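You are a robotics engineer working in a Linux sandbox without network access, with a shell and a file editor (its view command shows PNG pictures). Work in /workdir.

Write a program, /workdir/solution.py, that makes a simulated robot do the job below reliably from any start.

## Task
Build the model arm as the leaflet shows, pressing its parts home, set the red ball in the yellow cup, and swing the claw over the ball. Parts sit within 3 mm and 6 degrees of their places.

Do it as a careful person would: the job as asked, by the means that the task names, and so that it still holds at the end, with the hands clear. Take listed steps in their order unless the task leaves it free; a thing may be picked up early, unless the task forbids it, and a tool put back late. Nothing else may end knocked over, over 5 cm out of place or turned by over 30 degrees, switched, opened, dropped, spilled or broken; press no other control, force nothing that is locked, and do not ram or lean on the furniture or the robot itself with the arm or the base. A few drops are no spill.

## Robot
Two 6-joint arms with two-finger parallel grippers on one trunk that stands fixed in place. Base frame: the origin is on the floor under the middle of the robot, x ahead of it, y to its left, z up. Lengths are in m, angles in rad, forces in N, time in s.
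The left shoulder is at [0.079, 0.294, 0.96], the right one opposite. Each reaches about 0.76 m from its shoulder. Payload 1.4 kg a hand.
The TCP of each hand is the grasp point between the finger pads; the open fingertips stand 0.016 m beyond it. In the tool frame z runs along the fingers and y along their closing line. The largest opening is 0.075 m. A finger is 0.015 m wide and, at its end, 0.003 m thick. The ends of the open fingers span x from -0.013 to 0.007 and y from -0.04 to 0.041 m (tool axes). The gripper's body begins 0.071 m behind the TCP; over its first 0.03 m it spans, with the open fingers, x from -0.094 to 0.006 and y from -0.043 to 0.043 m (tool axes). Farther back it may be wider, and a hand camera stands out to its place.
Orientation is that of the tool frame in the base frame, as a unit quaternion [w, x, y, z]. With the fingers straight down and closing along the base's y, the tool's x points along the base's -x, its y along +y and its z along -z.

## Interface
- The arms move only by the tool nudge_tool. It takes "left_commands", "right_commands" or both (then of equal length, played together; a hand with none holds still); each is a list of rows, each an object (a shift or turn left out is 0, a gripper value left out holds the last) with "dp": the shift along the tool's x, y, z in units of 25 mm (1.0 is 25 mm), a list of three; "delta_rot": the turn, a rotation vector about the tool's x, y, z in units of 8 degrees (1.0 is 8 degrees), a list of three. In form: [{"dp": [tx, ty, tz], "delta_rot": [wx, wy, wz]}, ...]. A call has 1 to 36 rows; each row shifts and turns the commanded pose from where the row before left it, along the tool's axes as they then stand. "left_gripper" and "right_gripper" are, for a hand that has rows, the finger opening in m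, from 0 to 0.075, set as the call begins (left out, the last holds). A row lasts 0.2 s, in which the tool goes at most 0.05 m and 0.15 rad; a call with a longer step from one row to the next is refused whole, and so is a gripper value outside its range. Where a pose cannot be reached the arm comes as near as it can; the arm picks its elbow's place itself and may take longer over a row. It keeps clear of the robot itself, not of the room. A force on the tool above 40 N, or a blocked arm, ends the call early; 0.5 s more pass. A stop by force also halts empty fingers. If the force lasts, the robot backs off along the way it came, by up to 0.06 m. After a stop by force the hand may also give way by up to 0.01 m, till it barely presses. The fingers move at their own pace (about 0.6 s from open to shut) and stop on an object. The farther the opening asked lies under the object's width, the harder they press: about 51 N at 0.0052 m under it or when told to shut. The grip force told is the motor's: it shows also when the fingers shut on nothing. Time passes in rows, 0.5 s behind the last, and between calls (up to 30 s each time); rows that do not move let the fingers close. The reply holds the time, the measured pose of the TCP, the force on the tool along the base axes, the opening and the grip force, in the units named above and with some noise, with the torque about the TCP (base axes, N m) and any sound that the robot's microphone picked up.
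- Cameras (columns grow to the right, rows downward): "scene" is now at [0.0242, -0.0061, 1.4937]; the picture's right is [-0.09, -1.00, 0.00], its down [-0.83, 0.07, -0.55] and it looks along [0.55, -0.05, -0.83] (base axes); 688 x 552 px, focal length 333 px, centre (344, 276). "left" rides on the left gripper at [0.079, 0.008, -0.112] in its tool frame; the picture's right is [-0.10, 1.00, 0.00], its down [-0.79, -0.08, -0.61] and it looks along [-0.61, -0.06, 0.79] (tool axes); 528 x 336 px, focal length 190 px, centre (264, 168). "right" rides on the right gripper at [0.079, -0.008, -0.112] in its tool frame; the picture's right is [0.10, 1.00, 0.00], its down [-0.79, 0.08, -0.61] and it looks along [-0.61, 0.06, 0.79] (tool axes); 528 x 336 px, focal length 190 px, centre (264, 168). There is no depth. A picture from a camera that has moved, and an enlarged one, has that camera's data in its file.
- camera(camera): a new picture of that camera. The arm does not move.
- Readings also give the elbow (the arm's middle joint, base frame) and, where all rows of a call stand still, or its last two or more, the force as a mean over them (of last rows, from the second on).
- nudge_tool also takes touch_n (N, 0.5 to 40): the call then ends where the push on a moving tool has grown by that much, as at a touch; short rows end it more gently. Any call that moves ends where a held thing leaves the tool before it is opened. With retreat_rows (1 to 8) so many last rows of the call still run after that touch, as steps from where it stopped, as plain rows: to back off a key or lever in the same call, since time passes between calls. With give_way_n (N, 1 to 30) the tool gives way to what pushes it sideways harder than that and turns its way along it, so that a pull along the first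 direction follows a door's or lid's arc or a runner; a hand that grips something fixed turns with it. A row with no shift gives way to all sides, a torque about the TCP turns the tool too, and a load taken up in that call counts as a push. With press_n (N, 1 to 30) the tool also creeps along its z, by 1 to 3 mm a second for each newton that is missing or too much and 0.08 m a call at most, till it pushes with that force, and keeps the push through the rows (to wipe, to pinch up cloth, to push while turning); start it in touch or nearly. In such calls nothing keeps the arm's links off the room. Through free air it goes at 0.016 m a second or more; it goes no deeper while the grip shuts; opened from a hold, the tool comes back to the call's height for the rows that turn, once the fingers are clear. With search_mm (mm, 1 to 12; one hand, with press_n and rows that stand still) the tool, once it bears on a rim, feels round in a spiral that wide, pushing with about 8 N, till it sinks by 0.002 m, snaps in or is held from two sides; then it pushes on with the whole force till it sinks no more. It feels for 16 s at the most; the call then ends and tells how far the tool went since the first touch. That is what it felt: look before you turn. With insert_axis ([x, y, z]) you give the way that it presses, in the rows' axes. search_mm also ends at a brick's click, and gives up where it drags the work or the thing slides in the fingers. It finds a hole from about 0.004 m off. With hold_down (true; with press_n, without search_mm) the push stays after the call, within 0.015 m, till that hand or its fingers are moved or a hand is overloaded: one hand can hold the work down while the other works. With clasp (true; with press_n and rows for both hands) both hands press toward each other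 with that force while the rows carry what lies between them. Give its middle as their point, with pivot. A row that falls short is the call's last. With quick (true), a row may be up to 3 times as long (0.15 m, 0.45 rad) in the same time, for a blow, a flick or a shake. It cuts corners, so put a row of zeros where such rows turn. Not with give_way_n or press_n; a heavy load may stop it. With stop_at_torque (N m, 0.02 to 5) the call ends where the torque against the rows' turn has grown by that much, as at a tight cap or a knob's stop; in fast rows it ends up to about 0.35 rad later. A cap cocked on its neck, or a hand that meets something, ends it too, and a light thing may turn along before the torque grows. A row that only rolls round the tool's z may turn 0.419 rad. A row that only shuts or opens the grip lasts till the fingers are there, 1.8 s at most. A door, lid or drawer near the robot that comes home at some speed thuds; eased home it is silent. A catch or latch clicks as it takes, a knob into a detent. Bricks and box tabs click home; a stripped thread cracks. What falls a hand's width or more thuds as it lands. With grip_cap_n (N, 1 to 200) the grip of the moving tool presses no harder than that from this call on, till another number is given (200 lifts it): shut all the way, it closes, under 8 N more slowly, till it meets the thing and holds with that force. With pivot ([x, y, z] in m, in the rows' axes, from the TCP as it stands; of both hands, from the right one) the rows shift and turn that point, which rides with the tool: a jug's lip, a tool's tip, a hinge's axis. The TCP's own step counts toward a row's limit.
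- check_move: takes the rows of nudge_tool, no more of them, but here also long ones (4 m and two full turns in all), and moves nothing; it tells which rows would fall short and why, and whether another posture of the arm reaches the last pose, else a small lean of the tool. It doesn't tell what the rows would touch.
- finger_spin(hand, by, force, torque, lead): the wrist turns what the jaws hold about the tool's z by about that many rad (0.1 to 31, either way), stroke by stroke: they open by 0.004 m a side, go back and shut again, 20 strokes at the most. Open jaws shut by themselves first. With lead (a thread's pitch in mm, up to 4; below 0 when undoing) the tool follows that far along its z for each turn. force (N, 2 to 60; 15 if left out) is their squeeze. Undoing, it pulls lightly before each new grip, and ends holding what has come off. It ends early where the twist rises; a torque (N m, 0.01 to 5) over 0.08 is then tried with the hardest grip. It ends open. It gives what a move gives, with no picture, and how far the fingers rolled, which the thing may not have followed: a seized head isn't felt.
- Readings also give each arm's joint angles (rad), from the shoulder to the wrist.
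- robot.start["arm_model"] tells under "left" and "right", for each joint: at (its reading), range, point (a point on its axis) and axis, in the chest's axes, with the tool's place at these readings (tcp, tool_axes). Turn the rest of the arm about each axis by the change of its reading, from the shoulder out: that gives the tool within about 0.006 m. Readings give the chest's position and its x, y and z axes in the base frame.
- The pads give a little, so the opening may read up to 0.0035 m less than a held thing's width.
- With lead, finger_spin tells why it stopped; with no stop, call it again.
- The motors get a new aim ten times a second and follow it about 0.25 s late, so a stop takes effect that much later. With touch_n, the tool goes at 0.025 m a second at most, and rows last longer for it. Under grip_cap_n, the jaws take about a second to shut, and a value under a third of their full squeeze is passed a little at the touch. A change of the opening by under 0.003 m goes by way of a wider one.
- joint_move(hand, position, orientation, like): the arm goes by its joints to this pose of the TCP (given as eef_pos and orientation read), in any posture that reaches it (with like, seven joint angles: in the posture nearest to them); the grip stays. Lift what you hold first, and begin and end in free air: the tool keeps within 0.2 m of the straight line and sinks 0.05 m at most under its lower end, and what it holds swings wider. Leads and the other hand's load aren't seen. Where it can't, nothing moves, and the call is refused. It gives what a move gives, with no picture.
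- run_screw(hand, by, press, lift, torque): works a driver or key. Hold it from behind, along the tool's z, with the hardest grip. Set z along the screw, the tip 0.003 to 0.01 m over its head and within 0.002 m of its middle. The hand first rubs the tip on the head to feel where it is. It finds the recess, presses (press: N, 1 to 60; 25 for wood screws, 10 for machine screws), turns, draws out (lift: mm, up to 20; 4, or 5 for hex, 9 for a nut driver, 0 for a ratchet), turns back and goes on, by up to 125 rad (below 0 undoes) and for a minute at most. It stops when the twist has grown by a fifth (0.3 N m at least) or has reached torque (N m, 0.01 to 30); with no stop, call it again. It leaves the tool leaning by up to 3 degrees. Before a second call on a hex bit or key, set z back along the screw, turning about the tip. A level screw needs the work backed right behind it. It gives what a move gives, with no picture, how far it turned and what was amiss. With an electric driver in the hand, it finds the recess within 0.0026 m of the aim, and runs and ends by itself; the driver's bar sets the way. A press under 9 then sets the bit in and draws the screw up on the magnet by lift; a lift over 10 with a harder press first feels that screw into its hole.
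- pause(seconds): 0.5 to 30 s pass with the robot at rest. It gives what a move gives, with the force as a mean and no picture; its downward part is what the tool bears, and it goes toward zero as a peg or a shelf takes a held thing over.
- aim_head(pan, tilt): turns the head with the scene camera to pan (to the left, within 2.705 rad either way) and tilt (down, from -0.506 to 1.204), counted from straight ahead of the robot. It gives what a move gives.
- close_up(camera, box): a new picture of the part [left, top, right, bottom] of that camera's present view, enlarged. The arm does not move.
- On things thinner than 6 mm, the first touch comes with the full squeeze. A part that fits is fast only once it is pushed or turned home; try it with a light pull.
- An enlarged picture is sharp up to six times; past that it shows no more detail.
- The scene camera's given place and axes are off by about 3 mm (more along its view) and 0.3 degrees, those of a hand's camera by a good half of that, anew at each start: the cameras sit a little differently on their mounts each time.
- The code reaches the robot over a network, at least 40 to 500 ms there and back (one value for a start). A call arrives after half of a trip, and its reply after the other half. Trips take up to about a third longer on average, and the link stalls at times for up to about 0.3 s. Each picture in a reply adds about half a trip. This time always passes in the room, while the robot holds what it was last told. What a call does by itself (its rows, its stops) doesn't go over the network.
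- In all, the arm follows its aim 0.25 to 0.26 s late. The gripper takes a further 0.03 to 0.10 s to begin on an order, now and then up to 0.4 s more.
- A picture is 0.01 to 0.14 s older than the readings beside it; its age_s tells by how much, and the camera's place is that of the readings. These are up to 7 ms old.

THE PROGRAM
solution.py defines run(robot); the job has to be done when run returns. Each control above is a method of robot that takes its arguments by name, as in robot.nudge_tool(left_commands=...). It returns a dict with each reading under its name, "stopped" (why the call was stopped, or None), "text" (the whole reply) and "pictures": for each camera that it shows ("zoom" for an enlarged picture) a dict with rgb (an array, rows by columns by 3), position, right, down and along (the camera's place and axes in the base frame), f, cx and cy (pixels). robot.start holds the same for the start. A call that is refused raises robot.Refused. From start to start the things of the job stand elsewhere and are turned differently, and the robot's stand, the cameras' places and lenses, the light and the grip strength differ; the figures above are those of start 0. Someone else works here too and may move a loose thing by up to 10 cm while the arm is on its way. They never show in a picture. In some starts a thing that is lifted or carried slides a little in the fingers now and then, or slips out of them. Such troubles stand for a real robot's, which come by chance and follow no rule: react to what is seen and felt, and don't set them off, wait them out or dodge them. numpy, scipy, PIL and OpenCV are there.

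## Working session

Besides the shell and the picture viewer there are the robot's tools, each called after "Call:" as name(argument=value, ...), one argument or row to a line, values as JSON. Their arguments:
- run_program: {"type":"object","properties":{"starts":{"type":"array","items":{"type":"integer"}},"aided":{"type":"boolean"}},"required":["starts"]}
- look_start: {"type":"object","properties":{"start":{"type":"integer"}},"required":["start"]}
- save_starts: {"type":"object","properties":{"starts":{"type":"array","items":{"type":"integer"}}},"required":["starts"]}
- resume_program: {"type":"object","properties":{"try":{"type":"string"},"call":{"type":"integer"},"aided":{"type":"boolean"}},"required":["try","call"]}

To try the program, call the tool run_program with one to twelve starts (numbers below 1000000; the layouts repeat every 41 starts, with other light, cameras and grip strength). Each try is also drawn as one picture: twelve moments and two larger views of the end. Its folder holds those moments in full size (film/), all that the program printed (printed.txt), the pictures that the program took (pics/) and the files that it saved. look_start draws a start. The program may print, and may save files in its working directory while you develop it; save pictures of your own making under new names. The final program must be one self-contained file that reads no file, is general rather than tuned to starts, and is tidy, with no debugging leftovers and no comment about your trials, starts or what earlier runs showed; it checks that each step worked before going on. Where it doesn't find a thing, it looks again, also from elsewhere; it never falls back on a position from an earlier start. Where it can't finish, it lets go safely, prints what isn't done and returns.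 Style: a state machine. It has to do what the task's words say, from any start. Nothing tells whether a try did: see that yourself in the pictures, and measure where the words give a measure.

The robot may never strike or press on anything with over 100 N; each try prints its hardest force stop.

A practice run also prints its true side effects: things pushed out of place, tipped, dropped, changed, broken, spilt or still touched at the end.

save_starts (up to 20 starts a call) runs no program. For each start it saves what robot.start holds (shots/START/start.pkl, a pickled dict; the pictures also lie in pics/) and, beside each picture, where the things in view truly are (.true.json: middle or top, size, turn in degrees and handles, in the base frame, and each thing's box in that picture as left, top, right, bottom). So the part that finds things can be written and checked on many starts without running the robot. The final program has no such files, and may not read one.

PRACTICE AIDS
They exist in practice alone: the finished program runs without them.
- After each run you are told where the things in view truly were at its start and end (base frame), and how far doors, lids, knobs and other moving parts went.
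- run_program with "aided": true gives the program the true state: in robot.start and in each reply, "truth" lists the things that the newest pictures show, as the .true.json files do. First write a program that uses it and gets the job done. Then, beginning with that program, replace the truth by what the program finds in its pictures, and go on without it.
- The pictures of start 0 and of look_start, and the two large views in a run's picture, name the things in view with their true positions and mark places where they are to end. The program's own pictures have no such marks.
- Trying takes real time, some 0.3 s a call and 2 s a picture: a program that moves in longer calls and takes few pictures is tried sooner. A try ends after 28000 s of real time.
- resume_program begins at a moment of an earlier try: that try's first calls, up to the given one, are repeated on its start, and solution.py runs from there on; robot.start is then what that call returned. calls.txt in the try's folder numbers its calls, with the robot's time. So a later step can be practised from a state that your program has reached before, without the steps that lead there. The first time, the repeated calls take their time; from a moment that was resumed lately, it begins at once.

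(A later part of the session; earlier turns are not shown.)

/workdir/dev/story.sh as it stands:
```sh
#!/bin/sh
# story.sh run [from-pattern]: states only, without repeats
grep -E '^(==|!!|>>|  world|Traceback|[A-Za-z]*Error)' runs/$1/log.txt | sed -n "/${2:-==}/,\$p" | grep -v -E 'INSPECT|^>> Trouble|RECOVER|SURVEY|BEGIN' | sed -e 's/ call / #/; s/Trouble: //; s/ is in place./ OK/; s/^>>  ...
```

```bash
cd /workdir; cat src/a_geometry.py; cat src/i_plan.py
```

```text
import contextlib
import copy
import enum
import itertools

import cv2
import numpy as np
from scipy.spatial import ConvexHull
from scipy.spatial.transform import Rotation

cv2.setNumThreads(1)

MM = 0.001
DEG = np.pi / 180
EX, EY, EZ = np.eye(3)


# ---------------------------------------------------------------------------------------------
# Poses
# ---------------------------------------------------------------------------------------------

def rot(vector):
    """Rotation matrix of a rotation vector."""
    return cv2.Rodrigues(np.asarray(vector, float))[0]


def rotvec(matrix):
    """Rotation vector of a rotation matrix."""
    skew = np.array([matrix[2, 1] - matrix[1, 2], matrix[0, 2] - matrix[2, 0],
                     matrix[1, 0] - matrix[0, 1]]) / 2
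    sine, cosine = np.linalg.norm(skew), (np.trace(matrix) - 1) / 2
    if cosine < -0.99:
        return cv2.Rodrigues(np.ascontiguousarray(matrix))[0].ravel()
    return skew * np.arctan2(sine, cosine) / max(sine, 1e-12)


def pose(place=(0, 0, 0), turn=None):
    T = np.eye(4)
    T[:3, 3] = place
    if turn is not None:
        T[:3, :3] = turn
    return T


def flat_pose(x, y, z, yaw=0.0):
    return pose((x, y, z), rot(EZ * yaw))


def inverse(T):
    return pose(-T[:3, :3].T @ T[:3, 3], T[:3, :3].T)


def apply(T, points):
    return np.asarray(points) @ T[:3, :3].T + T[:3, 3]


def shifted(T, by):
    return pose(by) @ T


def twist(step, centre):
    """The motion that shifts by step[:3] and turns by step[3:] about centre."""
    turn = rot(step[3:])
    return pose(centre - turn @ centre + step[:3], turn)


def gap(A, B):
    """Shift and turn, in base axes, that lead from pose A to pose B."""
    return np.r_[B[:3, 3] - A[:3, 3], rotvec(B[:3, :3] @ A[:3, :3].T)]


def between(A, B, share):
    step = gap(A, B) * share
    return pose(A[:3, 3] + step[:3], rot(step[3:]) @ A[:3, :3])


def unit(vectors):
    return vectors / np.maximum(np.linalg.norm(vectors, axis=-1, keepdims=True), 1e-12)


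def norm(vector):
    return float(np.linalg.norm(vector))


def yaw_of(T):
    return np.arctan2(T[1, 0], T[0, 0])


# ---------------------------------------------------------------------------------------------
# Planning: clearance, grasps and ways through the air
# ---------------------------------------------------------------------------------------------

class Scene:
    """Obstacles above a floor: convex solids, each with its planes, its skin and its bounding box.

    Distances are told only up to far.
    """

    def __init__(self, bodies, floor=-np.inf, far=0.04):
        self.floor, self.far, self.planes, self.skins, boxes = floor, far, [], [], []
        for body, solid in ((body, solid) for body in bodies for solid in body.shape.solids):
            normals, corners = solid["normals"] @ body.T[:3, :3].T, apply(body.T, solid["corners"])
            self.planes.append(np.column_stack([normals, solid["offsets"] + normals @ body.T[:3, 3]]))
            self.skins.append(np.column_stack([apply(body.T, solid["skin"][:, :3]), solid["skin"][:, 3]]))
            boxes.append([corners.min(0) - solid["fillet"], corners.max(0) + solid["fillet"]])
        self.low, self.high = np.array(boxes).reshape(-1, 2, 3).swapaxes(0, 1)

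    def narrowed(self, level=-np.inf):
        """The scene for close work, with only what stands out over a level."""
        scene = copy.copy(self)
        scene.far, scene.floor = 12 * MM, self.floor if level < self.floor else -np.inf
        scene.high = np.where(self.high[:, 2:] > level, self.high, -np.inf)
        return scene

    def near(self, points, radius):
        """The solids near some points, and the box in which they count."""
        low, high = points.min(0) - radius - self.far, points.max(0) + radius + self.far
        return np.flatnonzero(((self.low < high) & (self.high > low)).all(1)), low, high

    def distance(self, points, radii, near=None):
        """Least distance of some small spheres from the obstacles."""
        near = self.near(points, radii.max())[0] if near is None else near
        bottoms = points[:, 2] - radii
        least = min(self.far, bottoms.min() - self.floor)
        if len(near):
            planes, some = [self.planes[i] for i in near], bottoms <= self.high[near, 2].max() + self.far
            firsts, planes = np.cumsum([0] + list(map(len, planes[:-1]))), np.concatenate(planes)
            heights = np.maximum.reduceat(points[some] @ planes[:, :3].T - planes[:, 3], firsts, axis=1)
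            least = (heights - radii[some, None]).min(initial=least)
        return least

    def clearance(self, body):
        points, radii = skin(body), body.shape.skin[:, 3]
        near, low, high = self.near(points, radii.max())
        least = self.distance(points, radii, near)
        if len(near):
            theirs = np.concatenate([self.skins[i] for i in near])
            theirs = theirs[((theirs[:, :3] + theirs[:, 3:] > low) & (theirs[:, :3] - theirs[:, 3:] < high)).all(1)]
            least = (body.shape.distance(apply(inverse(body.T), theirs[:, :3])) - theirs[:, 3]).min(initial=least)
        return least

    def leaves_room(self, body, slack):
        cores = apply(body.T, [solid["middle"] for solid in body.shape.solids])
        return self.distance(cores, np.zeros(len(cores))) > 0 and self.clearance(body) > -slack

    def hand_clearance(self, T, opening, hopeless=-np.inf):
        """Clearance of a gripper, with more allowed for the parts far from its fingertips."""
        least = np.inf
        for body, allowance in zip(gripper(T, opening), (0, 0, 4 * MM, 5 * MM)):
            if least > hopeless:
                least = min(least, self.clearance(body) - allowance)
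        return least

    def arm_clearance(self, chain, q):
        spine = chain.spine(q)
        return self.distance(spine, np.full(len(spine), LIMB.ball))


def backed(T, distance):
    """The tool drawn back along its fingers."""
    T = T.copy()
    T[..., :3, 3] -= distance * T[..., :3, 2]
    return T


def raised(T, height):
    T = T.copy()
    T[..., 2, 3] += height
    return T


def outer(T, share=1.0):
    """The pose from which a grasp is approached."""
    return raised(backed(T, share * 0.03), share * 0.02)


def reach_cost(chain, poses, rise=12 * MM, least=0.06):
    """Cost of working at each pose, by the room that the joints have left there and above."""
    q, room = chain.solve(np.array([poses, raised(poses, rise), outer(poses)]))
    room = room.min(0)
    cost = 3 * np.maximum(1 - room / 0.3, 0) ** 2 + 0.1 * np.abs(q[0, ..., 5]) + 1.5 * (1 + poses[..., 2, 2]) ** 2
    return np.where(room > least, cost, np.inf)


def squeeze_cost(clearance, least=1 * MM):
    return np.inf if clearance < least else 4 * max(1 - clearance / (7 * MM), 0) ** 2


class Hold:
    """A grasp of a part that is at a pose, with the tool's pose T and what it costs an arm there."""

    def __init__(self, arm, grasp, part, T, cost=0.0, gape=None):
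        self.arm, self.grasp, self.part, self.T, self.cost, self.gape = arm, grasp, part, T, cost, gape

    def check(self, scene, itself, gaps, least):
        """Add the cost of passing the obstacles, for the best of the gaps beside the part."""
        T, best = raised(self.T, 2.5 * MM), np.inf
        whole, beside = scene.narrowed(), scene.narrowed(itself.low[:, 2].min() + 4 * MM)
        for spare, price in gaps:
            if price >= best:
                break
            gape = min(self.grasp.width + 2 * spare, 0.075)
            price += 0.5 * squeeze_cost(whole.hand_clearance(T, gape, least), least)
            cost = 0.0
            for share in (0, 0.4, 1.0):
                if price + cost < best:
                    cost = max(cost, squeeze_cost(beside.hand_clearance(outer(T, share), gape, least), least))
            if price + cost < best and itself.hand_clearance(self.T, gape, least) > least:
                best, self.gape = price + cost, gape
        if best < np.inf and scene.arm_clearance(self.arm.chain, self.arm.chain.solve(self.T)[0]) < least:
            best = np.inf
        self.cost += best


class Manner:
    """How a part may be held: the gaps beside it, and the leans and swivels of the tool, each with a cost.

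    A tool that is askew squares the part to its pads as it shuts, and lets it settle as it opens.
    Only a narrow part swivels between the pads; a wide one jams. A bold manner does with less margin.
    """

    def __init__(self, gaps, leans=(0,), swivels=(0,), bold=False):
        self.gaps, self.bold = [(spare * MM, cost) for spare, cost in gaps], bold
        self.askew = [(rot(EX * lean * DEG), rot(EZ * swivel * DEG), abs(lean) / 8 + abs(swivel) / 10)
                      for lean, swivel in itertools.product(leans, swivels)]


GAPS = [(9, 0.0), (5, 0.4), (3, 1.0)]
TAKING = {False: Manner([(9, 0.0), (5, 0.8)], (0, -12, 12), (0, -20, 20)),
          True: Manner(GAPS, (0, -12, 12, -22, 22), (0, -12, 12, -24, 24, -34, 34), True)}
LAYING = {bold: Manner(GAPS, (0, -14, 14), bold=bold) for bold in (False, True)}
FITTING = {bold: Manner(GAPS, bold=bold) for bold in (False, True)}
PASSING_GAPS = (6 * MM, 9 * MM)


def lowest(shape, T):
    return (apply(T, shape.skin[:, :3])[:, 2] - shape.skin[:, 3]).min()


def best_hold(arm, grasp, kind, T, scene, manner, rise=12 * MM):
    """The best way to have a part at T in a grasp, or None."""
    if (T @ grasp.T)[2, 2] > -0.2 and len(kind.turns) == 1:
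        return None
    askew = manner.askew if len(kind.turns) == 1 and kind.shape.radius < 0.08 else manner.askew[:1]
    askew = [each for each in askew if grasp.width < 32 * MM or each[1][0, 0] == 1]
    ways = [(T @ turn, *each) for turn in kind.turns for each in askew]
    tools = np.array([part @ grasp.T for part, *_ in ways])
    for tool, (_, lean, swivel, _) in zip(tools, ways):
        tip = apply(tool, 10 * MM * EZ)
        tool[:3, :3] = swivel @ tool[:3, :3] @ lean
        tool[:3, 3] = tip - 10 * MM * tool[:3, 2]
    least_room, least_gap = (0.02, -1.5 * MM) if grasp.taken or manner.bold else (0.06, 1 * MM)
    costs = reach_cost(arm.chain, tools, rise, least_room) + [each[-1] for each in ways]
    costs[tools[:, 2, 2] > -0.4] = np.inf
    best, itself = None, None
    for index in np.argsort(costs):
        if costs[index] >= (best.cost - 0.2 if best else np.inf):
            break
        itself = itself or Scene([Body("", kind.shape, T)], far=7 * MM)
        part, tool = ways[index][0], tools[index]
        if manner is LAYING[manner.bold]:
            tool = raised(tool, lowest(kind.shape, part) - lowest(kind.shape, tool @ inverse(grasp.T)))
        hold = Hold(arm, grasp, part, tool, costs[index])
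        hold.check(scene, itself, manner.gaps, least_gap)
        if hold.cost < (best.cost if best else np.inf):
            best = hold
    return best


def eased(corners, stride=0.085):
    """Joint angles along a chain of straight legs, with a gentle start and end."""
    corners = np.array(corners)
    lengths = np.abs(np.diff(corners, axis=0) * (1, 1, 1, 0.7, 0.7, 0.65)).max(1) + 1e-9
    marks = np.r_[0, np.cumsum(lengths)]
    count = int(marks[-1] / stride) + 3
    pace = np.minimum(np.minimum(np.arange(count), np.arange(count)[::-1]) + 1, 3.0)
    stops = np.cumsum(pace) / pace.sum() * marks[-1]
    return np.array([np.interp(stops, marks, corners[:, joint]) for joint in range(6)]).T


def way(arm, goal, scene):
    """A path of joint angles to the goal on which the arm and its load keep clear of the scene."""
    def clearance(q):
        T = arm.chain.forward(q)
        least = min(scene.hand_clearance(T, arm.opening), scene.arm_clearance(arm.chain, q), arm.chain.off_deck(T))
        return min(least, scene.clearance(arm.load.at(T @ arm.grip))) if arm.load else least

    def lifted(q, by):
        return np.clip(q + by, arm.chain.limits[:, 0] + 0.08, arm.chain.limits[:, 1] - 0.08)

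    lifts = np.array([(0, 0, 0, 0, 0, 0), (0, -0.12, 0, 0.06, 0, 0), (0, -0.28, 0.08, 0.1, 0, 0),
                      (0, -0.5, 0.22, 0.15, 0, 0), (0, -0.8, 0.45, 0.15, 0, 0)])
    ends = np.array([arm.q, goal])
    at_ends = np.array([clearance(q) for q in ends]) - 1 * MM
    best = (-np.inf, None)
    for first, second in sorted(itertools.product(range(len(lifts)), repeat=2), key=sum):
        corners = [arm.q, lifted(arm.q, lifts[first]), lifted(goal, lifts[second]), goal]
        samples, worst = eased(corners, 0.05), np.inf
        for q in samples[np.argsort(np.arange(len(samples)) % 5)]:
            wanted = min(0.025, *(at_ends + 0.05 * np.linalg.norm(ends - q, axis=1)))
            worst = min(worst, clearance(q) - wanted)
            if worst <= best[0]:
                break
        if worst > best[0]:
            best = (worst, corners)
        if worst >= 0:
            break
    if best[0] < -0.02:
        raise Trouble(f"there is no free way for the {arm.hand} arm")
    return eased(best[1])
```

View /tmp/m.png

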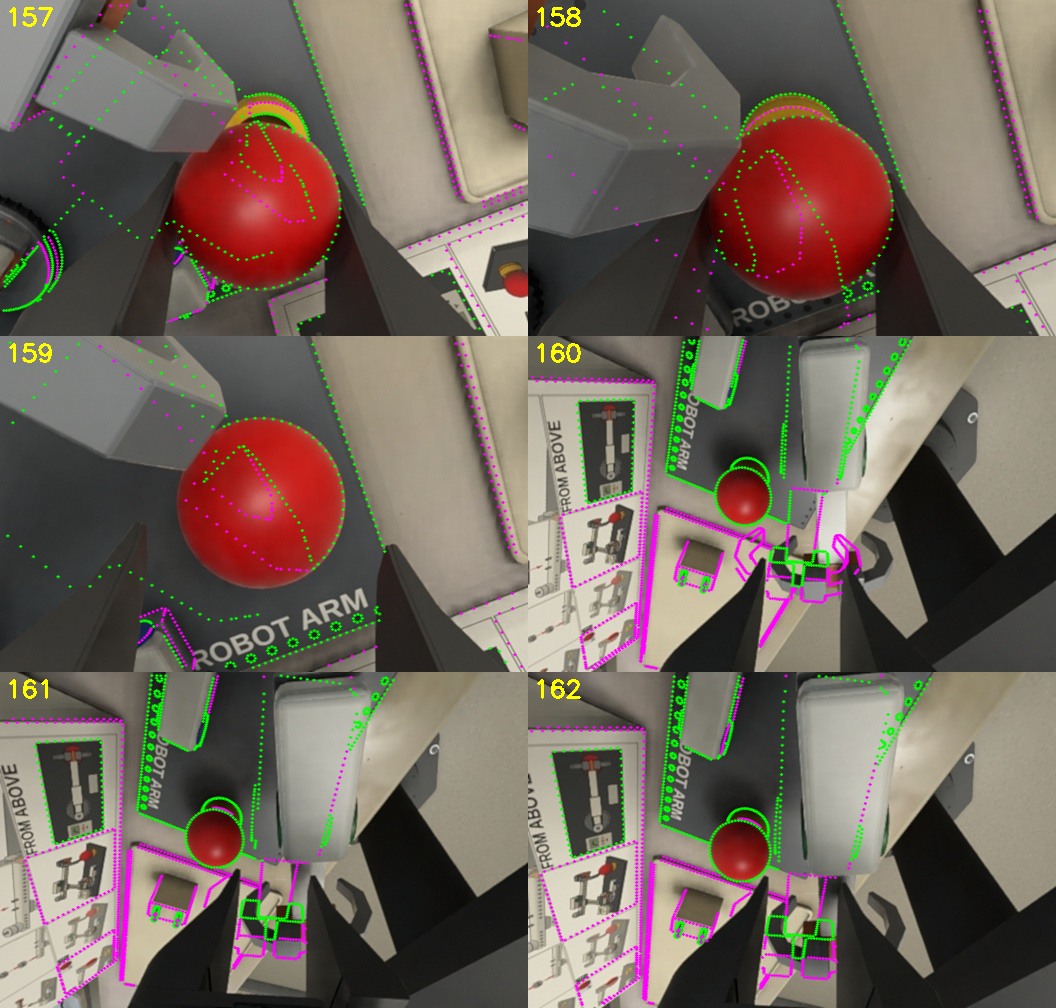

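```bash
cd /workdir; sh dev/story.sh 028_start35 | head -40; cat dev/snap.py; ls runs/028_start35 | head -20; cat src/e_kinematics.py
```

```text
  world leaf(628,18,131) boar(443,131,33) ball(423,-454,26) cup(404,-170,10) cont(477,281,20) boom(378,202,27) stru(511,98,47) oran(319,53,21) gree(454,120,20) blue(509,1
== 0 #12 PICK cup R(404,-170,0)t0/g58 c0.1 route 0.2
== 55 #24 MOUNT cup R(355,-305,15)t0/g58 c0.0 route 0.0
   ok cup OK
== 78 #41 PICK blue L(509,193,5)t0/g45 c0.1 route 4.0
== 103 #55 STAGE blue L(372,-20,5)t1/g45 c0.1 route 3.7
== 120 #66 PICK blue R(372,-20,5)t0/g45 c0.2 route 0.3
== 151 #81 MOUNT blue R(444,-258,16)t0/g45 c0.0 route 0.0
   ok blue motor OK
!! there is no way to bring the controller to its place
  world leaf(628,18,131) boar(443,131,34) ball(423,-454,26) cont(477,281,20) boom(378,202,27) stru(511,98,47) oran(319,53,21) gree(454,120,20) weig(335,-138,5) weig(443,3
== 186 #111 EXAMINE  
  world leaf(628,18,131) boar(443,131,34) ball(423,-454,26) boom(378,202,27) stru(511,98,47) oran(319,53,21) gree(454,120,20) weig(335,-138,5) weig(443,39,11) jaw(451,-21
!! there is no way to bring the controller to its place
   (x1 repeats)
== 209 #130 EXAMINE  
  world leaf(628,18,131) boar(443,131,34) ball(423,-454,26) boom(378,202,27) stru(511,98,47) oran(319,53,21) gree(454,120,20) weig(335,-138,5) weig(443,39,11) jaw(452,-22
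!! there is no way to bring the controller to its place
  world leaf(628,18,132) boar(442,131,34) ball(423,-454,26) boom(378,202,27) stru(511,98,47) oran(319,53,21) gree(454,120,20) weig(335,-138,5) weig(443,39,11) jaw(452,-22
== 233 #149 EXAMINE  
  world leaf(628,18,132) boar(442,131,34) ball(423,-454,26) boom(378,202,27) stru(511,98,47) oran(319,53,21) gree(454,120,20) weig(335,-138,5) weig(443,39,11) jaw(452,-22
!! there is no way to bring the controller to its place
   (x1 repeats)
== 255 #166 EXAMINE  
  world leaf(628,18,132) boar(442,131,34) ball(423,-454,26) boom(378,202,27) stru(511,98,47) oran(319,53,21) gree(454,120,20) weig(335,-138,5) weig(443,39,11) jaw(452,-22
!! there is no way to bring the controller to its place
   (x1 repeats)
== 278 #185 EXAMINE  
  world leaf(628,18,132) boar(442,131,34) ball(423,-454,26) boom(378,202,27) stru(511,98,47) oran(319,53,21) gree(454,120,20) weig(335,-138,5) weig(443,39,11) jaw(452,-22
!! there is no way to bring the controller to its place
   (x1 repeats)
== 302 #204 EXAMINE  
  world leaf(628,18,132) boar(442,131,34) ball(423,-455,26) boom(378,203,26) stru(511,98,47) oran(319,53,21) gree(454,120,20) weig(335,-138,5) weig(443,39,11) jaw(452,-22
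!! there is no way to bring the controller to its place
   (x1 repeats)
== 322 #221 EXAMINE  
  world leaf(628,18,132) boar(442,131,34) ball(423,-455,26) boom(378,203,26) stru(511,98,47) oran(319,53,21) gree(454,120,20) weig(335,-138,5) weig(443,39,11) jaw(452,-22
!! there is no way to bring the controller to its place
   (x1 repeats)
== 344 #240 EXAMINE  
exec(open('dev/vis.py').read())
class R: pass
def desc(h):
    T=h.T; return '%s(%.0f,%.0f,%.0f)t%.0f/g%.0f%s c%.1f'%(h.arm.hand[0].upper(),*(h.part[:2,3]*1000),(h.part[2,3]-.74)*1000,np.degrees(np.arccos(-T[2,2])),h.gape*1000,'L' if norm(gap(h.T,h.part@h.grasp.T)[3:])>.02 else '',h.cost)
def load(run,call=None):
    n=int(run.split('start')[1]); r=R(); r.start=pickle.load(open('shots/%d/start.pkl'%(n if os.path.exists('shots/%d'%n) else 0),'rb'))
    S=pickle.load(open('runs/%s/rec.pkl'%run,'rb'))[2]; sn=pickle.loads([s for c,s in S if call is None or c<=call][-1]); w=World()
    w.floor=sn['floor']; w.loose=[Body(n,KINDS[n].shape,T) for n,T in sn['loose']]; w.model={k:Body(n,KINDS[n].shape,T) for k,(n,T) in sn['model'].items()}
    for k in sn['clutter']: sh=Shape(); sh.hull(k/MM,'black'); w.clutter.append(Body('clutter',sh.done(),np.eye(4)))
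    w.bare=np.unpackbits(sn['bare'])[:w.bare.size].reshape(w.bare.shape)>0 if 'bare' in sn else world(n).bare
    hands=[Hand(r,s,w) for s in('left','right')]; hands[0].partner,hands[1].partner=hands[::-1]
    for h,d in zip(hands,sn['hands']):
        for k,v in d.items():
            if k not in('load','grasp'): setattr(h,k,v)
        h.chain.shift,h.chain.bias=h.error[12:],h.error[:6]
        if d['load']:
            h.load=Body(d['load'],KINDS[d['load']].shape,np.eye(4)); w.carried.append(h.load); T,wd,f=d['grasp']; h.grasp=Grasp(T,wd,0,f)
    return w,hands
def summary(H,arms): return ' '.join('%s %d best %.1f'%(a.hand[0],sum(c[0] is a for c in H),min([h.cost+c[1].cost for c,h in H.items() if c[0] is a]+[99])) for a in arms)
def why(w,arms):
    st=w.to_do()[0]; print(st.name,'seat',(w.seat(st)[:3,3]*1000).round(),'bias',[np.degrees(a.chain.bias).round(1) for a in arms])
    for p in w.loose:
        if p.name==st.kind:
            ro=Router(w,arms,p,st,{}); t=time.time(); P=ro.picks(); M=ro.mounts(ro.clasps); M={c:r.holds[0] for c,r in M.items()}
            rt=ro.from_rest(P,ro.onward)
            print('  part',(p.middle*1000).round(),'up',p.T[2,:3].round(2),'picks',summary(P,arms),'| mounts',summary(M,arms),'| route %.1f'%rt.cost,'%.0fs'%(time.time()-t))
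if __name__=='__main__':
    for a in sys.argv[1:]:
        run,_,c=a.partition(':'); print('##',a); w,arms=load(run,int(c) if c else None); why(w,arms)
calls.txt
film
film.png
log.txt
pics
printed.txt
rec.pkl
solution.py
v000.jpg
v001.jpg
v002.jpg
v003.jpg
v004.jpg
v005.jpg
v006.jpg
v007.jpg
v008.jpg
v009.jpg
v010.jpg
v011.jpg
# ---------------------------------------------------------------------------------------------
# Kinematics of one arm: turn, shoulder, elbow, wrist pitch, wrist yaw, roll
# ---------------------------------------------------------------------------------------------

class Chain:
    """The six moving joints of an arm, taken from the robot's own description.

    The whole arm stands off by shift, and the limits of its joints by bias.
    The hand, as a few balls in the tool's frame, must keep off the trunk's deck, which ends at a corner.
    """

    BALLS = np.array([(-0.043, 0, -0.068, 1), (-0.033, 0, -0.195, 1), (0.081, 0, -0.12, 1), (0, 0, -0.005, 1)])
    RADII = np.array([64, 35, 13, 38]) * MM
    DECK_CORNER = np.array([0.175, 0.44, 0.87])

    def __init__(self, start, hand):
        model = start["arm_model"][hand]
        chest = EZ * start["chest position"][2]
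        axes, points, limits, T = [], [], [], np.eye(4)
        for axis, point, angle, limit in zip(model["axis"], model["point"], model["at"], model["range"]):
            if any(axis):
                axis, point = unit(np.array(axis)), chest + point
                axes.append(np.round(T[:3, :3] @ axis))
                points.append(apply(T, point))
                limits.append(limit)
                T = T @ twist(np.r_[0, 0, 0, -angle * axis], point)
        self.axes, self.points, self.limits = np.array(axes), np.array(points), np.array(limits)
        self.home = pose(apply(T, chest + model["tcp"]), np.round(T[:3, :3] @ np.array(model["tool_axes"]).T))
        self.wrist = apply(inverse(self.home), (self.points[5, 0], *self.points[4, 1:]))
        self.lengths = np.diff(self.points[1:5, 2])
        self.forearm = self.points[3] - self.points[2]
        self.shift, self.bias = np.zeros(3), np.zeros(6)

    def frames(self, q):
        """The motion of each link away from where it is with all joints at zero."""
        frames = [pose(self.shift)]
        for axis, point, angle in zip(self.axes, self.points, q):
            turn = rot(axis * angle)
            frames.append(frames[-1] @ pose(point - turn @ point, turn))
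        return frames

    def forward(self, q):
        return self.frames(q)[-1] @ self.home

    def spine(self, q):
        """Points along the forearm and the wrist."""
        frames = self.frames(q)
        elbow, pitch, yaw = (apply(frames[i], self.points[i]) for i in (2, 3, 4))
        return np.r_[np.linspace(elbow, pitch, 5), [yaw]]

    def jacobian(self, q, point=None):
        frames = self.frames(q)
        point = apply(frames[-1], self.home[:3, 3]) if point is None else point
        axes = np.array([T[:3, :3] @ axis for T, axis in zip(frames, self.axes)])
        pivots = np.array([apply(T, pivot) for T, pivot in zip(frames, self.points)])
        return np.r_[np.cross(axes, point - pivots).T, axes.T]

    def off_deck(self, T):
        """How far the hand is from the deck, at one or many poses."""
        centres = np.tensordot(self.BALLS, T[..., :3, :], (1, -1))
        beyond = np.maximum(np.abs(centres - self.shift) - self.DECK_CORNER, 0)
        return (np.sqrt(beyond ** 2 @ np.ones(3)).T - self.RADII).T.min(0)

    def solve(self, T):
        """Elbow-up joint angles for one or many poses, and the room (rad) left to the nearest limit."""
        along = T[..., :3, 2]
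        wrist = T[..., :3, :3] @ self.wrist + T[..., :3, 3] - self.points[0] - self.shift
        heading = np.arctan2(wrist[..., 1], wrist[..., 0])
        cos, sin = np.cos(heading), np.sin(heading)
        outward, sideways = along[..., 0] * cos + along[..., 1] * sin, along[..., 1] * cos - along[..., 0] * sin
        pitch = np.arctan2(-outward, -along[..., 2]) + np.pi
        shoulder = self.points[1] - self.points[0]
        ahead = np.hypot(wrist[..., 0], wrist[..., 1]) - shoulder[0] - self.lengths[2] * np.sin(pitch)
        up = wrist[..., 2] - shoulder[2] - self.lengths[2] * np.cos(pitch)
        upper, lower = self.lengths[0], norm(self.forearm)
        stretch = (ahead ** 2 + up ** 2 - upper ** 2 - lower ** 2) / (2 * upper * lower)
        bend = np.arccos(np.clip(stretch, -1, 1))
        lift = np.arctan2(ahead, up) - np.arctan2(lower * np.sin(bend), upper + lower * np.cos(bend))
        elbow = bend - np.arctan2(self.forearm[0], self.forearm[2])
        hinge = np.stack([cos * np.cos(pitch), sin * np.cos(pitch), -np.sin(pitch)], -1)
        side = self.home[1, 2]
        roll = np.arctan2(-(hinge * T[..., :3, 1]).sum(-1), (hinge * T[..., :3, 0]).sum(-1))
        q = np.stack([heading * self.axes[0, 2], lift, elbow, pitch - lift - elbow,
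                      np.arccos(np.clip(side * sideways, -1, 1)), roll * side * self.axes[5, 1]], -1)
        room = np.minimum(q - self.bias - self.limits[:, 0], self.limits[:, 1] - q + self.bias).min(-1)
        unfolded = 2.95 - elbow - 0.7 * np.clip(q[..., 3], 0, 0.8)
        room = np.min([room, bend - 0.3, np.sin(q[..., 4]) - 0.3, unfolded, 8 * self.off_deck(T)], axis=0)
        return q, np.where(stretch > 1, -stretch, room)
```

```bash
cd /workdir; cat src/c_parts.py
```

```text
# ---------------------------------------------------------------------------------------------
# The kit. Each part has its origin under the middle of its holes, and x along the boom.
# ---------------------------------------------------------------------------------------------

FLAT_VIEW = np.array([EY, EZ, EX]).T
JAW_OUTSIDE = [(9, 14.6), (25.6, 8.1), (36.8, -9.6), (36.1, -31.4), (22.7, -50.6)]
JAW_INSIDE = [(9, 2.1), (19.4, -1.9), (26.2, -13.7), (27.4, -29.8), (18.6, -49)]


def motor(hub):
    shape = Shape()
    shape.box(-30, 30, -14, 14, 0, 15.3, "grey", 1.2)
    shape.box(-29, 29, -13.5, 13.5, 14.3, 32, "white", 3.7)
    shape.prism(ring(15, 18, 11.5), -15, 15, hub, 0.3, SIDE_VIEW)
    shape.side_marks([(15, 18)], 15, 3, "dot")
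    shape.side_marks([(x, 6.8) for x in (-23, -15, -7)], 14)
    for x in (-11, 11) if hub == "orange" else ():
        shape.peg(x, 0, 32)
    return shape.done()


def controller():
    shape = Shape()
    shape.box(-24, 24, -38, 38, 0, 16.1, "grey", 1.2)
    shape.box(-24, 24, -38, 38, 16.1, 32, "white", 2.8)
    shape.mark(rectangle(-17.8, 17.8, 3.5, 29.7), 32, "grey")
    shape.mark(rectangle(-4.8, 4.8, -13.8, -4.2), 32, "orange")
    shape.mark(rectangle(-4.8, 4.8, -23.8, -18.9), 32, "grey")
    shape.mark([(8.8, -13.8), (16.9, -9), (8.8, -4.2)], 32, "silver")
    shape.mark([(-8.8, -4.2), (-16.9, -9), (-8.8, -13.8)], 32, "silver")
    return shape.done()


def strut():
    shape = Shape()
    shape.box(-24, 24, -12, 12, 0, 13, "grey", 1)
    shape.box(9, 41, -11, 11, 67.5, 75, "silver", 1)
    shape.prism([(-21.5, 10), (0.3, 10), (36.7, 68), (14.7, 68)], -10, 10, "white", 0, SIDE_VIEW)
    shape.side_marks([(-4.1 + 5.05 * i, 20.2 + 8.1 * i) for i in range(6)], 10)
    shape.peg(17, 0, 75)
    shape.peg(33, 0, 75)
    return shape.done()


def boom():
    shape = Shape()
    shape.box(-66, 122, -10, 10, 0, 16, "white", 0.6)
    shape.box(122, 148, -22, 22, 0, 16, "orange", 0.8)
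    shape.side_marks([(x, 8) for x in range(-58, 120, 10) if abs(x) > 13], 10)
    shape.peg(-50, 0, 16, 28)
    shape.peg(8.3, 0, 16)
    shape.peg(32.3, 0, 16)
    for x, y in itertools.product((129.3, 141.3), (-13, 13)):
        shape.peg(x, y, 16, radius=2.25)
    return shape.done()


def cup():
    shape = Shape()
    shape.prism(ring(0, 0, 20, 36), 0, 20, "yellow", 0.5)
    shape.mark(ring(0, 0, 15, 36), 20, "amber")
    return shape.done()


def weight():
    shape = Shape()
    shape.prism(ring(0, 0, 15, 36), 0, 11, "steel", 0.5)
    shape.mark(ring(0, 0, 4, 16), 11, "grey")
    return shape.done()


def jaw():
    shape = Shape()
    shape.box(-12, 12, -9, 9, 0, 16, "silver", 0.8)
    for x in (-6, 6):
        shape.mark(ring(x, 0, 2.8, 12), 0, "dot", side=-1)
    for i in range(4):
        shape.prism([JAW_OUTSIDE[i], JAW_INSIDE[i], JAW_INSIDE[i + 1], JAW_OUTSIDE[i + 1]], -6, 6,
                    "silver", 0, FLAT_VIEW, (0, 2) if i < 3 else (0,))
    return shape.done()


def sphere(height, radius, colour):
    shape = Shape()
    shape.ball = radius * MM
    shape.solid([(0, 0, height)], unit(np.array([p for p in itertools.product((-1, -0.4, 0, 0.4, 1), repeat=3)
                                                 if np.abs(p).max() == 1])), radius, colour)
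    return shape.done()


def base():
    shape = Shape(3)
    shape.hull(list(itertools.product((-140, 140), (-70, 70), (0, 2))), "black")
    shape.box(-150, 150, -80, 80, 2, 16, "slate", 1.5)
    for x, y in itertools.product(range(-140, 141, 10), (-74.5, 74.5)):
        shape.mark(ring(x, y, 2, 8), 16, "black")
    for x, y in ((-119, 24), (-119, -24), (8, -50), (48, -50)):
        shape.peg(x, y, 16)
    shape.peg(115.3, 0, 16, 7.6, 4.8)
    shape.prism(ring(-45, 0, 35.2, 36), 16, 22.5, "black")
    return shape.done()


def turntable():
    shape = Shape()
    shape.prism(ring(0, 0, 33, 48), -5.3, 0, "silver", 0.6)
    shape.peg(-16, 0, 0)
    shape.peg(16, 0, 0)
    shape.mark([(21, -6.5), (31.4, 0), (21, 6.5)], 0, "orange")
    return shape.done()


def board():
    """The parts board, with its origin on its floor."""
    shape = Shape(4)
    shape.hull(list(itertools.product((-192, 192), (-97, 97), (-5, 0))), "beige")
    for side in (-1, 1):
        shape.prism(rectangle(-188, 188, side * 98.5 - 2, side * 98.5 + 2), -5, 2.7, "beige", 1.5, seams=(1, 3))
        shape.prism(rectangle(side * 193.2 - 2, side * 193.2 + 2, -93, 93), -5, 2.7, "beige", 1.5, seams=(0, 2))
    return with_stand(shape)


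def with_stand(shape):
    shape.box(139.2, 164.8, 13.8, 58.2, 0, 53, "beige", 0.6)
    for x, y in itertools.product((146, 158), (23, 49)):
        shape.peg(x, y, 53, radius=2.25)
    return shape.done()


def leaflet():
    """The leaflet, with its origin at the middle of its foot. Only its lowest pictures are matched."""
    shape = Shape(6)
    sheet = rot(EX * 61 * DEG)
    shape.prism(rectangle(-210, 210, 2, 130), -4, 0, "white", 0, sheet, seams=(2,))
    shape.hull(np.array(list(itertools.product((-210, 210), (130, 300), (-4, 0)))) @ sheet.T, "white")
    shape.mark(rectangle(105.6, 197, 23, 73), 0, "black", sheet)
    for left in (-201.6, 0):
        shape.mark(rectangle(left, left + 100.8, 9, 98), 0, "white", sheet)
    return shape.done()


def finger(*pieces):
    """The finger on the tool's +y side, with its pad in the plane y = 0, as hulls of cross sections."""
    shape = Shape(3)
    for sections in pieces:
        shape.hull([(x, y, z) for z, back, front, thick in sections for x in (back, front) for y in (0, thick)],
                   "black")
    return shape.done()


def blocks(*boxes):
    shape = Shape()
    for box in boxes:
        shape.hull(list(itertools.product(box[:2], box[2:4], box[4:])), "black")
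    return shape.done()


FINGER_SECTIONS = [(16, -4, 4.5, 3), (0, -13, 6, 6), (-22, -29, 7, 12), (-45, -55, 7, 20), (-59, -86, 7, 25),
                   (-71, -88, 7, 25)]
FINGER = finger(*zip(FINGER_SECTIONS, FINGER_SECTIONS[1:]))
FINGER_HULL = finger(FINGER_SECTIONS[:2] + FINGER_SECTIONS[-2:])
PALM = blocks((-94, 6, -48, 48, -92, -64), (-88, -14, -31, 31, -135, -92), (-80, -8, -36, 36, -205, -135))
LIMB = sphere(0, 45, "black")
CAMERA = blocks((-14, 80, -12, 12, -130, -116), (66, 100, -22, 22, -138, -104))


def gripper(T, opening, fingers=FINGER_HULL):
    """The bodies of a gripper; the last one is its camera."""
    return [Body("finger", fingers, T @ pose(EY * opening / 2)),
            Body("finger", fingers, T @ pose(-EY * opening / 2, np.diag([1.0, -1, 1]))),
            Body("palm", PALM, T), Body("camera", CAMERA, T)]


class Grasp:
    """A pose of the tool in a part's frame. One that is already taken needs less margin than a planned one.

    The part is free to be pressed onto its pegs if the grasp fits; it may swivel by play (degrees) as the pads meet it.
    """

    def __init__(self, T, width, cost, fits, taken=False, play=1.0):
        self.T, self.width, self.cost, self.fits, self.taken, self.play = T, width, cost, fits, taken, play

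    def pinched(self, shape, slip=0.0):
        """From where to where along the closing line the pads meet a shape, if the tool is off by slip."""
        x, y, z = apply(inverse(self.T), shape.skin[:, :3]).T
        depth, back, front, _ = np.array(FINGER_SECTIONS[::-1]).T * MM
        radius = shape.skin[:, 3]
        met = ((z - radius < depth[-1]) & (np.abs(y) - radius < self.width / 2 + 12 * MM)
               & (x + slip + radius > np.interp(z, depth, back)) & (x + slip - radius < np.interp(z, depth, front)))
        return np.array([(y - radius)[met].min(initial=0), (y + radius)[met].max(initial=0)])

    def is_sure(self, shape):
        """Tells if the pads meet the shape where they are meant to, and nothing else before."""
        return all(np.abs(self.pinched(shape, slip)).max() < self.width / 2 + 2 * MM for slip in (-2 * MM, 2 * MM))


TILTS = (0, 10, -10, 20, -20, 30, -30, 38, -38, 44, -44, 50, -50, 60, -60)


def grasps(centre, across, width, depth, cost=0.0, down=-EZ, most=50, fits=True, lowest=1.2):
    """Grasps about one closing line, with the fingertips depth (mm) beyond its centre but not under lowest."""
    found = []
    for side, tilt in itertools.product((1, -1), (tilt for tilt in TILTS if abs(tilt) <= most)):
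        y = side * unit(np.array(across, float))
        z = rot(y * tilt * DEG) @ down
        x = np.cross(y, z)
        tip = np.array(centre) + z * depth
        tip[2] = max(tip[2], lowest + max(4.5 * x[2], -7 * x[2])) if down[2] == -1 else tip[2]
        place = (tip - 16 * z + x) * MM
        found.append(Grasp(pose(place, np.array([x, y, z]).T), width * MM, cost + (tilt / 35) ** 2, fits))
    return found


def one_sided(found):
    """A round part has no need of the same grasps from its other side."""
    return found[:len(found) // 2]


def from_below(centre, across, width, depth):
    """Grasps for a part that has fallen on its back."""
    return grasps(centre, across, width, depth, 1.5, EZ, 40, False)


def motor_grasps():
    return (grasps((-4, 0, 17), EY, 27, 12) + grasps((0, 0, 14), EX, 60, 9, 1.0)
            + grasps((-20, 0, 17), EY, 27, 9, 1.0, fits=False) + grasps((15, 0, 18), EY, 30, 9, 1.0)
            + from_below((-8, 0, 8), EY, 28, 7))


def jaw_grasps(shape):
    """By the block or the back of the hook from outside, and across either for a jaw that lies on its side."""
    found = grasps((0, -1, 9.5), EX, 24, 6, most=60, lowest=3)
    for side in (1, -1):
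        found += grasps((0, -1, 8), EZ, 16, -3, 1.0, side * EX, 44, False)
    for i in (1, 2, 3):
        outside, inside = (np.c_[[0, 0], edge[i:i + 2]] for edge in (JAW_OUTSIDE, JAW_INSIDE))
        middle = (outside.mean(0) + inside.mean(0)) / 2
        outward = np.cross(EX, unit(outside[1] - outside[0] + inside[1] - inside[0]))
        found += grasps(middle, EX, 12, 6, 2.5, -outward, 50, i == 1) if i < 3 else []
        for side in (1, -1):
            swivels = [grasps(middle, rot(EX * swivel * DEG) @ outward, 12, 6.5 - i, (0.0, 0.3, 1.2)[i - 1],
                              side * EX, 50, False) for swivel in range(-15, 16, 3)]
            for alike in zip(*swivels):
                grasp = min(alike, key=lambda grasp: np.ptp(grasp.pinched(shape)))
                span = grasp.pinched(shape)
                grasp.T, grasp.width, grasp.play = grasp.T @ pose(EY * span.mean()), np.ptp(span), 5.0
                found += [grasp] if grasp.width < 15 * MM else []
    return found


class Kind:
    """A sort of part: its shape, its grasps, the turns that leave it the same, and the ways it can rest.

    It may be laid down in the first of these ways, as many as steady says.
    """

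    def __init__(self, shape, holds=(), turns=1, ups=(EZ,), steady=1):
        self.shape, self.holds, self.steady = shape, [grasp for grasp in holds if grasp.is_sure(shape)], steady
        self.rests = [shape.resting(up) for up in ups]
        self.turns = [flat_pose(0, 0, 0, 2 * np.pi * i / turns) for i in range(turns)]
        self.outlines, self.pairs = {}, {}


FALLEN_MOTOR = [EZ, EY, -EY, (0.25, 0, 1), (-0.25, 0, 1), (0, 0.25, 1), (0, -0.25, 1), -EZ]
LYING_JAW = [(-1, -0.2, 0.01), (1, -0.2, 0.01), (0, -0.84, -0.55), (0, 0.86, 0.51)]
LEANING_JAW = [(side, y, z) for side in (-1, 1) for y, z in ((0.15, 0), (0, 0.4), (0, -0.4), (0.7, 0.3), (-0.6, -0.2))]
KINDS = {
    "base": Kind(base()), "turntable": Kind(turntable()), "leaflet": Kind(leaflet()), "board": Kind(board()),
    "ball": Kind(sphere(26, 26, "red"), one_sided(grasps((0, 0, 26), EY, 52, 11)), 18),
    "cup": Kind(cup(), one_sided(grasps((0, 0, 11), EY, 40, 8)) + one_sided(from_below((0, 0, 9), EY, 40, 6)),
                18, [EZ, -EZ, EX]),
    "controller": Kind(controller(), grasps((0, 0, 18), EX, 48, 13) + grasps((0, 21, 18), EX, 48, 11, 0.8)
                       + grasps((0, -21, 18), EX, 48, 11, 0.8) + from_below((0, 12, 10), EX, 48, 8),
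                       1, [EZ, -EZ, EX, -EX]),
    "boom": Kind(boom(), grasps((0, 0, 9), EY, 20, 6, lowest=3.5) + grasps((45, 0, 9), EY, 20, 6, fits=False)
                 + grasps((95, 0, 9), EY, 20, 6, 0.7, fits=False) + grasps((-32, 0, 9), EY, 20, 6, 1.2, fits=False),
                 1, [EZ, (0.06, 1, 0), (0.06, -1, 0)]),
    "strut": Kind(strut(), grasps((5, 0, 35), EY, 20, 12) + grasps((25, 0, 71), EX, 32, 5, 1.5, fits=False)
                  + grasps((25, 0, 70), EY, 22, 10, 0.5, fits=False), 1, [EZ, EY, -EY]),
    "orange": Kind(motor("orange"), motor_grasps(), 1, FALLEN_MOTOR[:-1]),
    "blue": Kind(motor("blue"), motor_grasps(), 1, FALLEN_MOTOR),
    "green": Kind(motor("green"), motor_grasps(), 1, FALLEN_MOTOR),
    "weight": Kind(weight(), one_sided(grasps((0, 0, 6), EY, 30, 4.5))
                   + one_sided(grasps((0, 0, 8), EY, 30, 3, 2.0)), 18, [EZ, EX]),
    "jaw": Kind(jaw(), jaw_grasps(jaw()), 1, LYING_JAW + LEANING_JAW, 2),
}
BOOM_PUSHES = [grasp for x in (100, 82) for lean in np.array([0, 18, -18, 32, -32, 44, -44]) * DEG
               for grasp in grasps((x, 0, 8), rot(EX * lean) @ EY, 20 * np.cos(lean) + 16 * abs(np.sin(lean)),
                                   5 + 10 * abs(lean), (lean / 0.6) ** 2, rot(EX * lean) @ -EZ, 44)]
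STAND = with_stand(Shape())
STAND_SEATS = [flat_pose(152 * MM, 49 * MM, 53 * MM), flat_pose(152 * MM, 23 * MM, 53 * MM, np.pi)]


class Step:
    """A part's place in the model: the thing that carries it and its pose there (mm, degrees).

    It goes down its pegs by travel, pressed with force at most. Some parts snap home, the others just sit.
    """

    def __init__(self, name, kind, parent, x, y, z, yaw=0, travel=10, force=14.0, snaps=True):
        self.name, self.kind, self.parent, self.force, self.snaps = name, kind, parent, force, snaps
        self.seat, self.travel = flat_pose(x * MM, y * MM, z * MM, yaw * DEG), travel * MM


TURNTABLE_AXIS = flat_pose(-45 * MM, 0, 27.8 * MM)
STEPS = [
    Step("cup", "cup", "base", 115.3, 0, 16, travel=9),
    Step("blue motor", "blue", "base", 28, -50, 16),
    Step("controller", "controller", "base", -119, 0, 16),
    Step("orange motor", "orange", "turntable", 0, 0, 0),
    Step("strut", "strut", "orange motor", 0, 0, 32),
    Step("boom", "boom", "strut", 25, 0, 75),
    Step("lower counterweight", "weight", "boom", -50, 0, 16.3, travel=27.7, force=4.0, snaps=False),
    Step("upper counterweight", "weight", "boom", -50, 0, 27.4, travel=16.6, force=4.0, snaps=False),
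    Step("green motor", "green", "boom", 20.3, 0, 16),
    Step("left jaw", "jaw", "boom", 135.3, 13, 16, force=6.0, snaps=False),
    Step("right jaw", "jaw", "boom", 135.3, -13, 16, 180, force=6.0, snaps=False),
    Step("ball", "ball", "cup", 0, 0, 15.2, travel=5, force=2.0, snaps=False),
]
```

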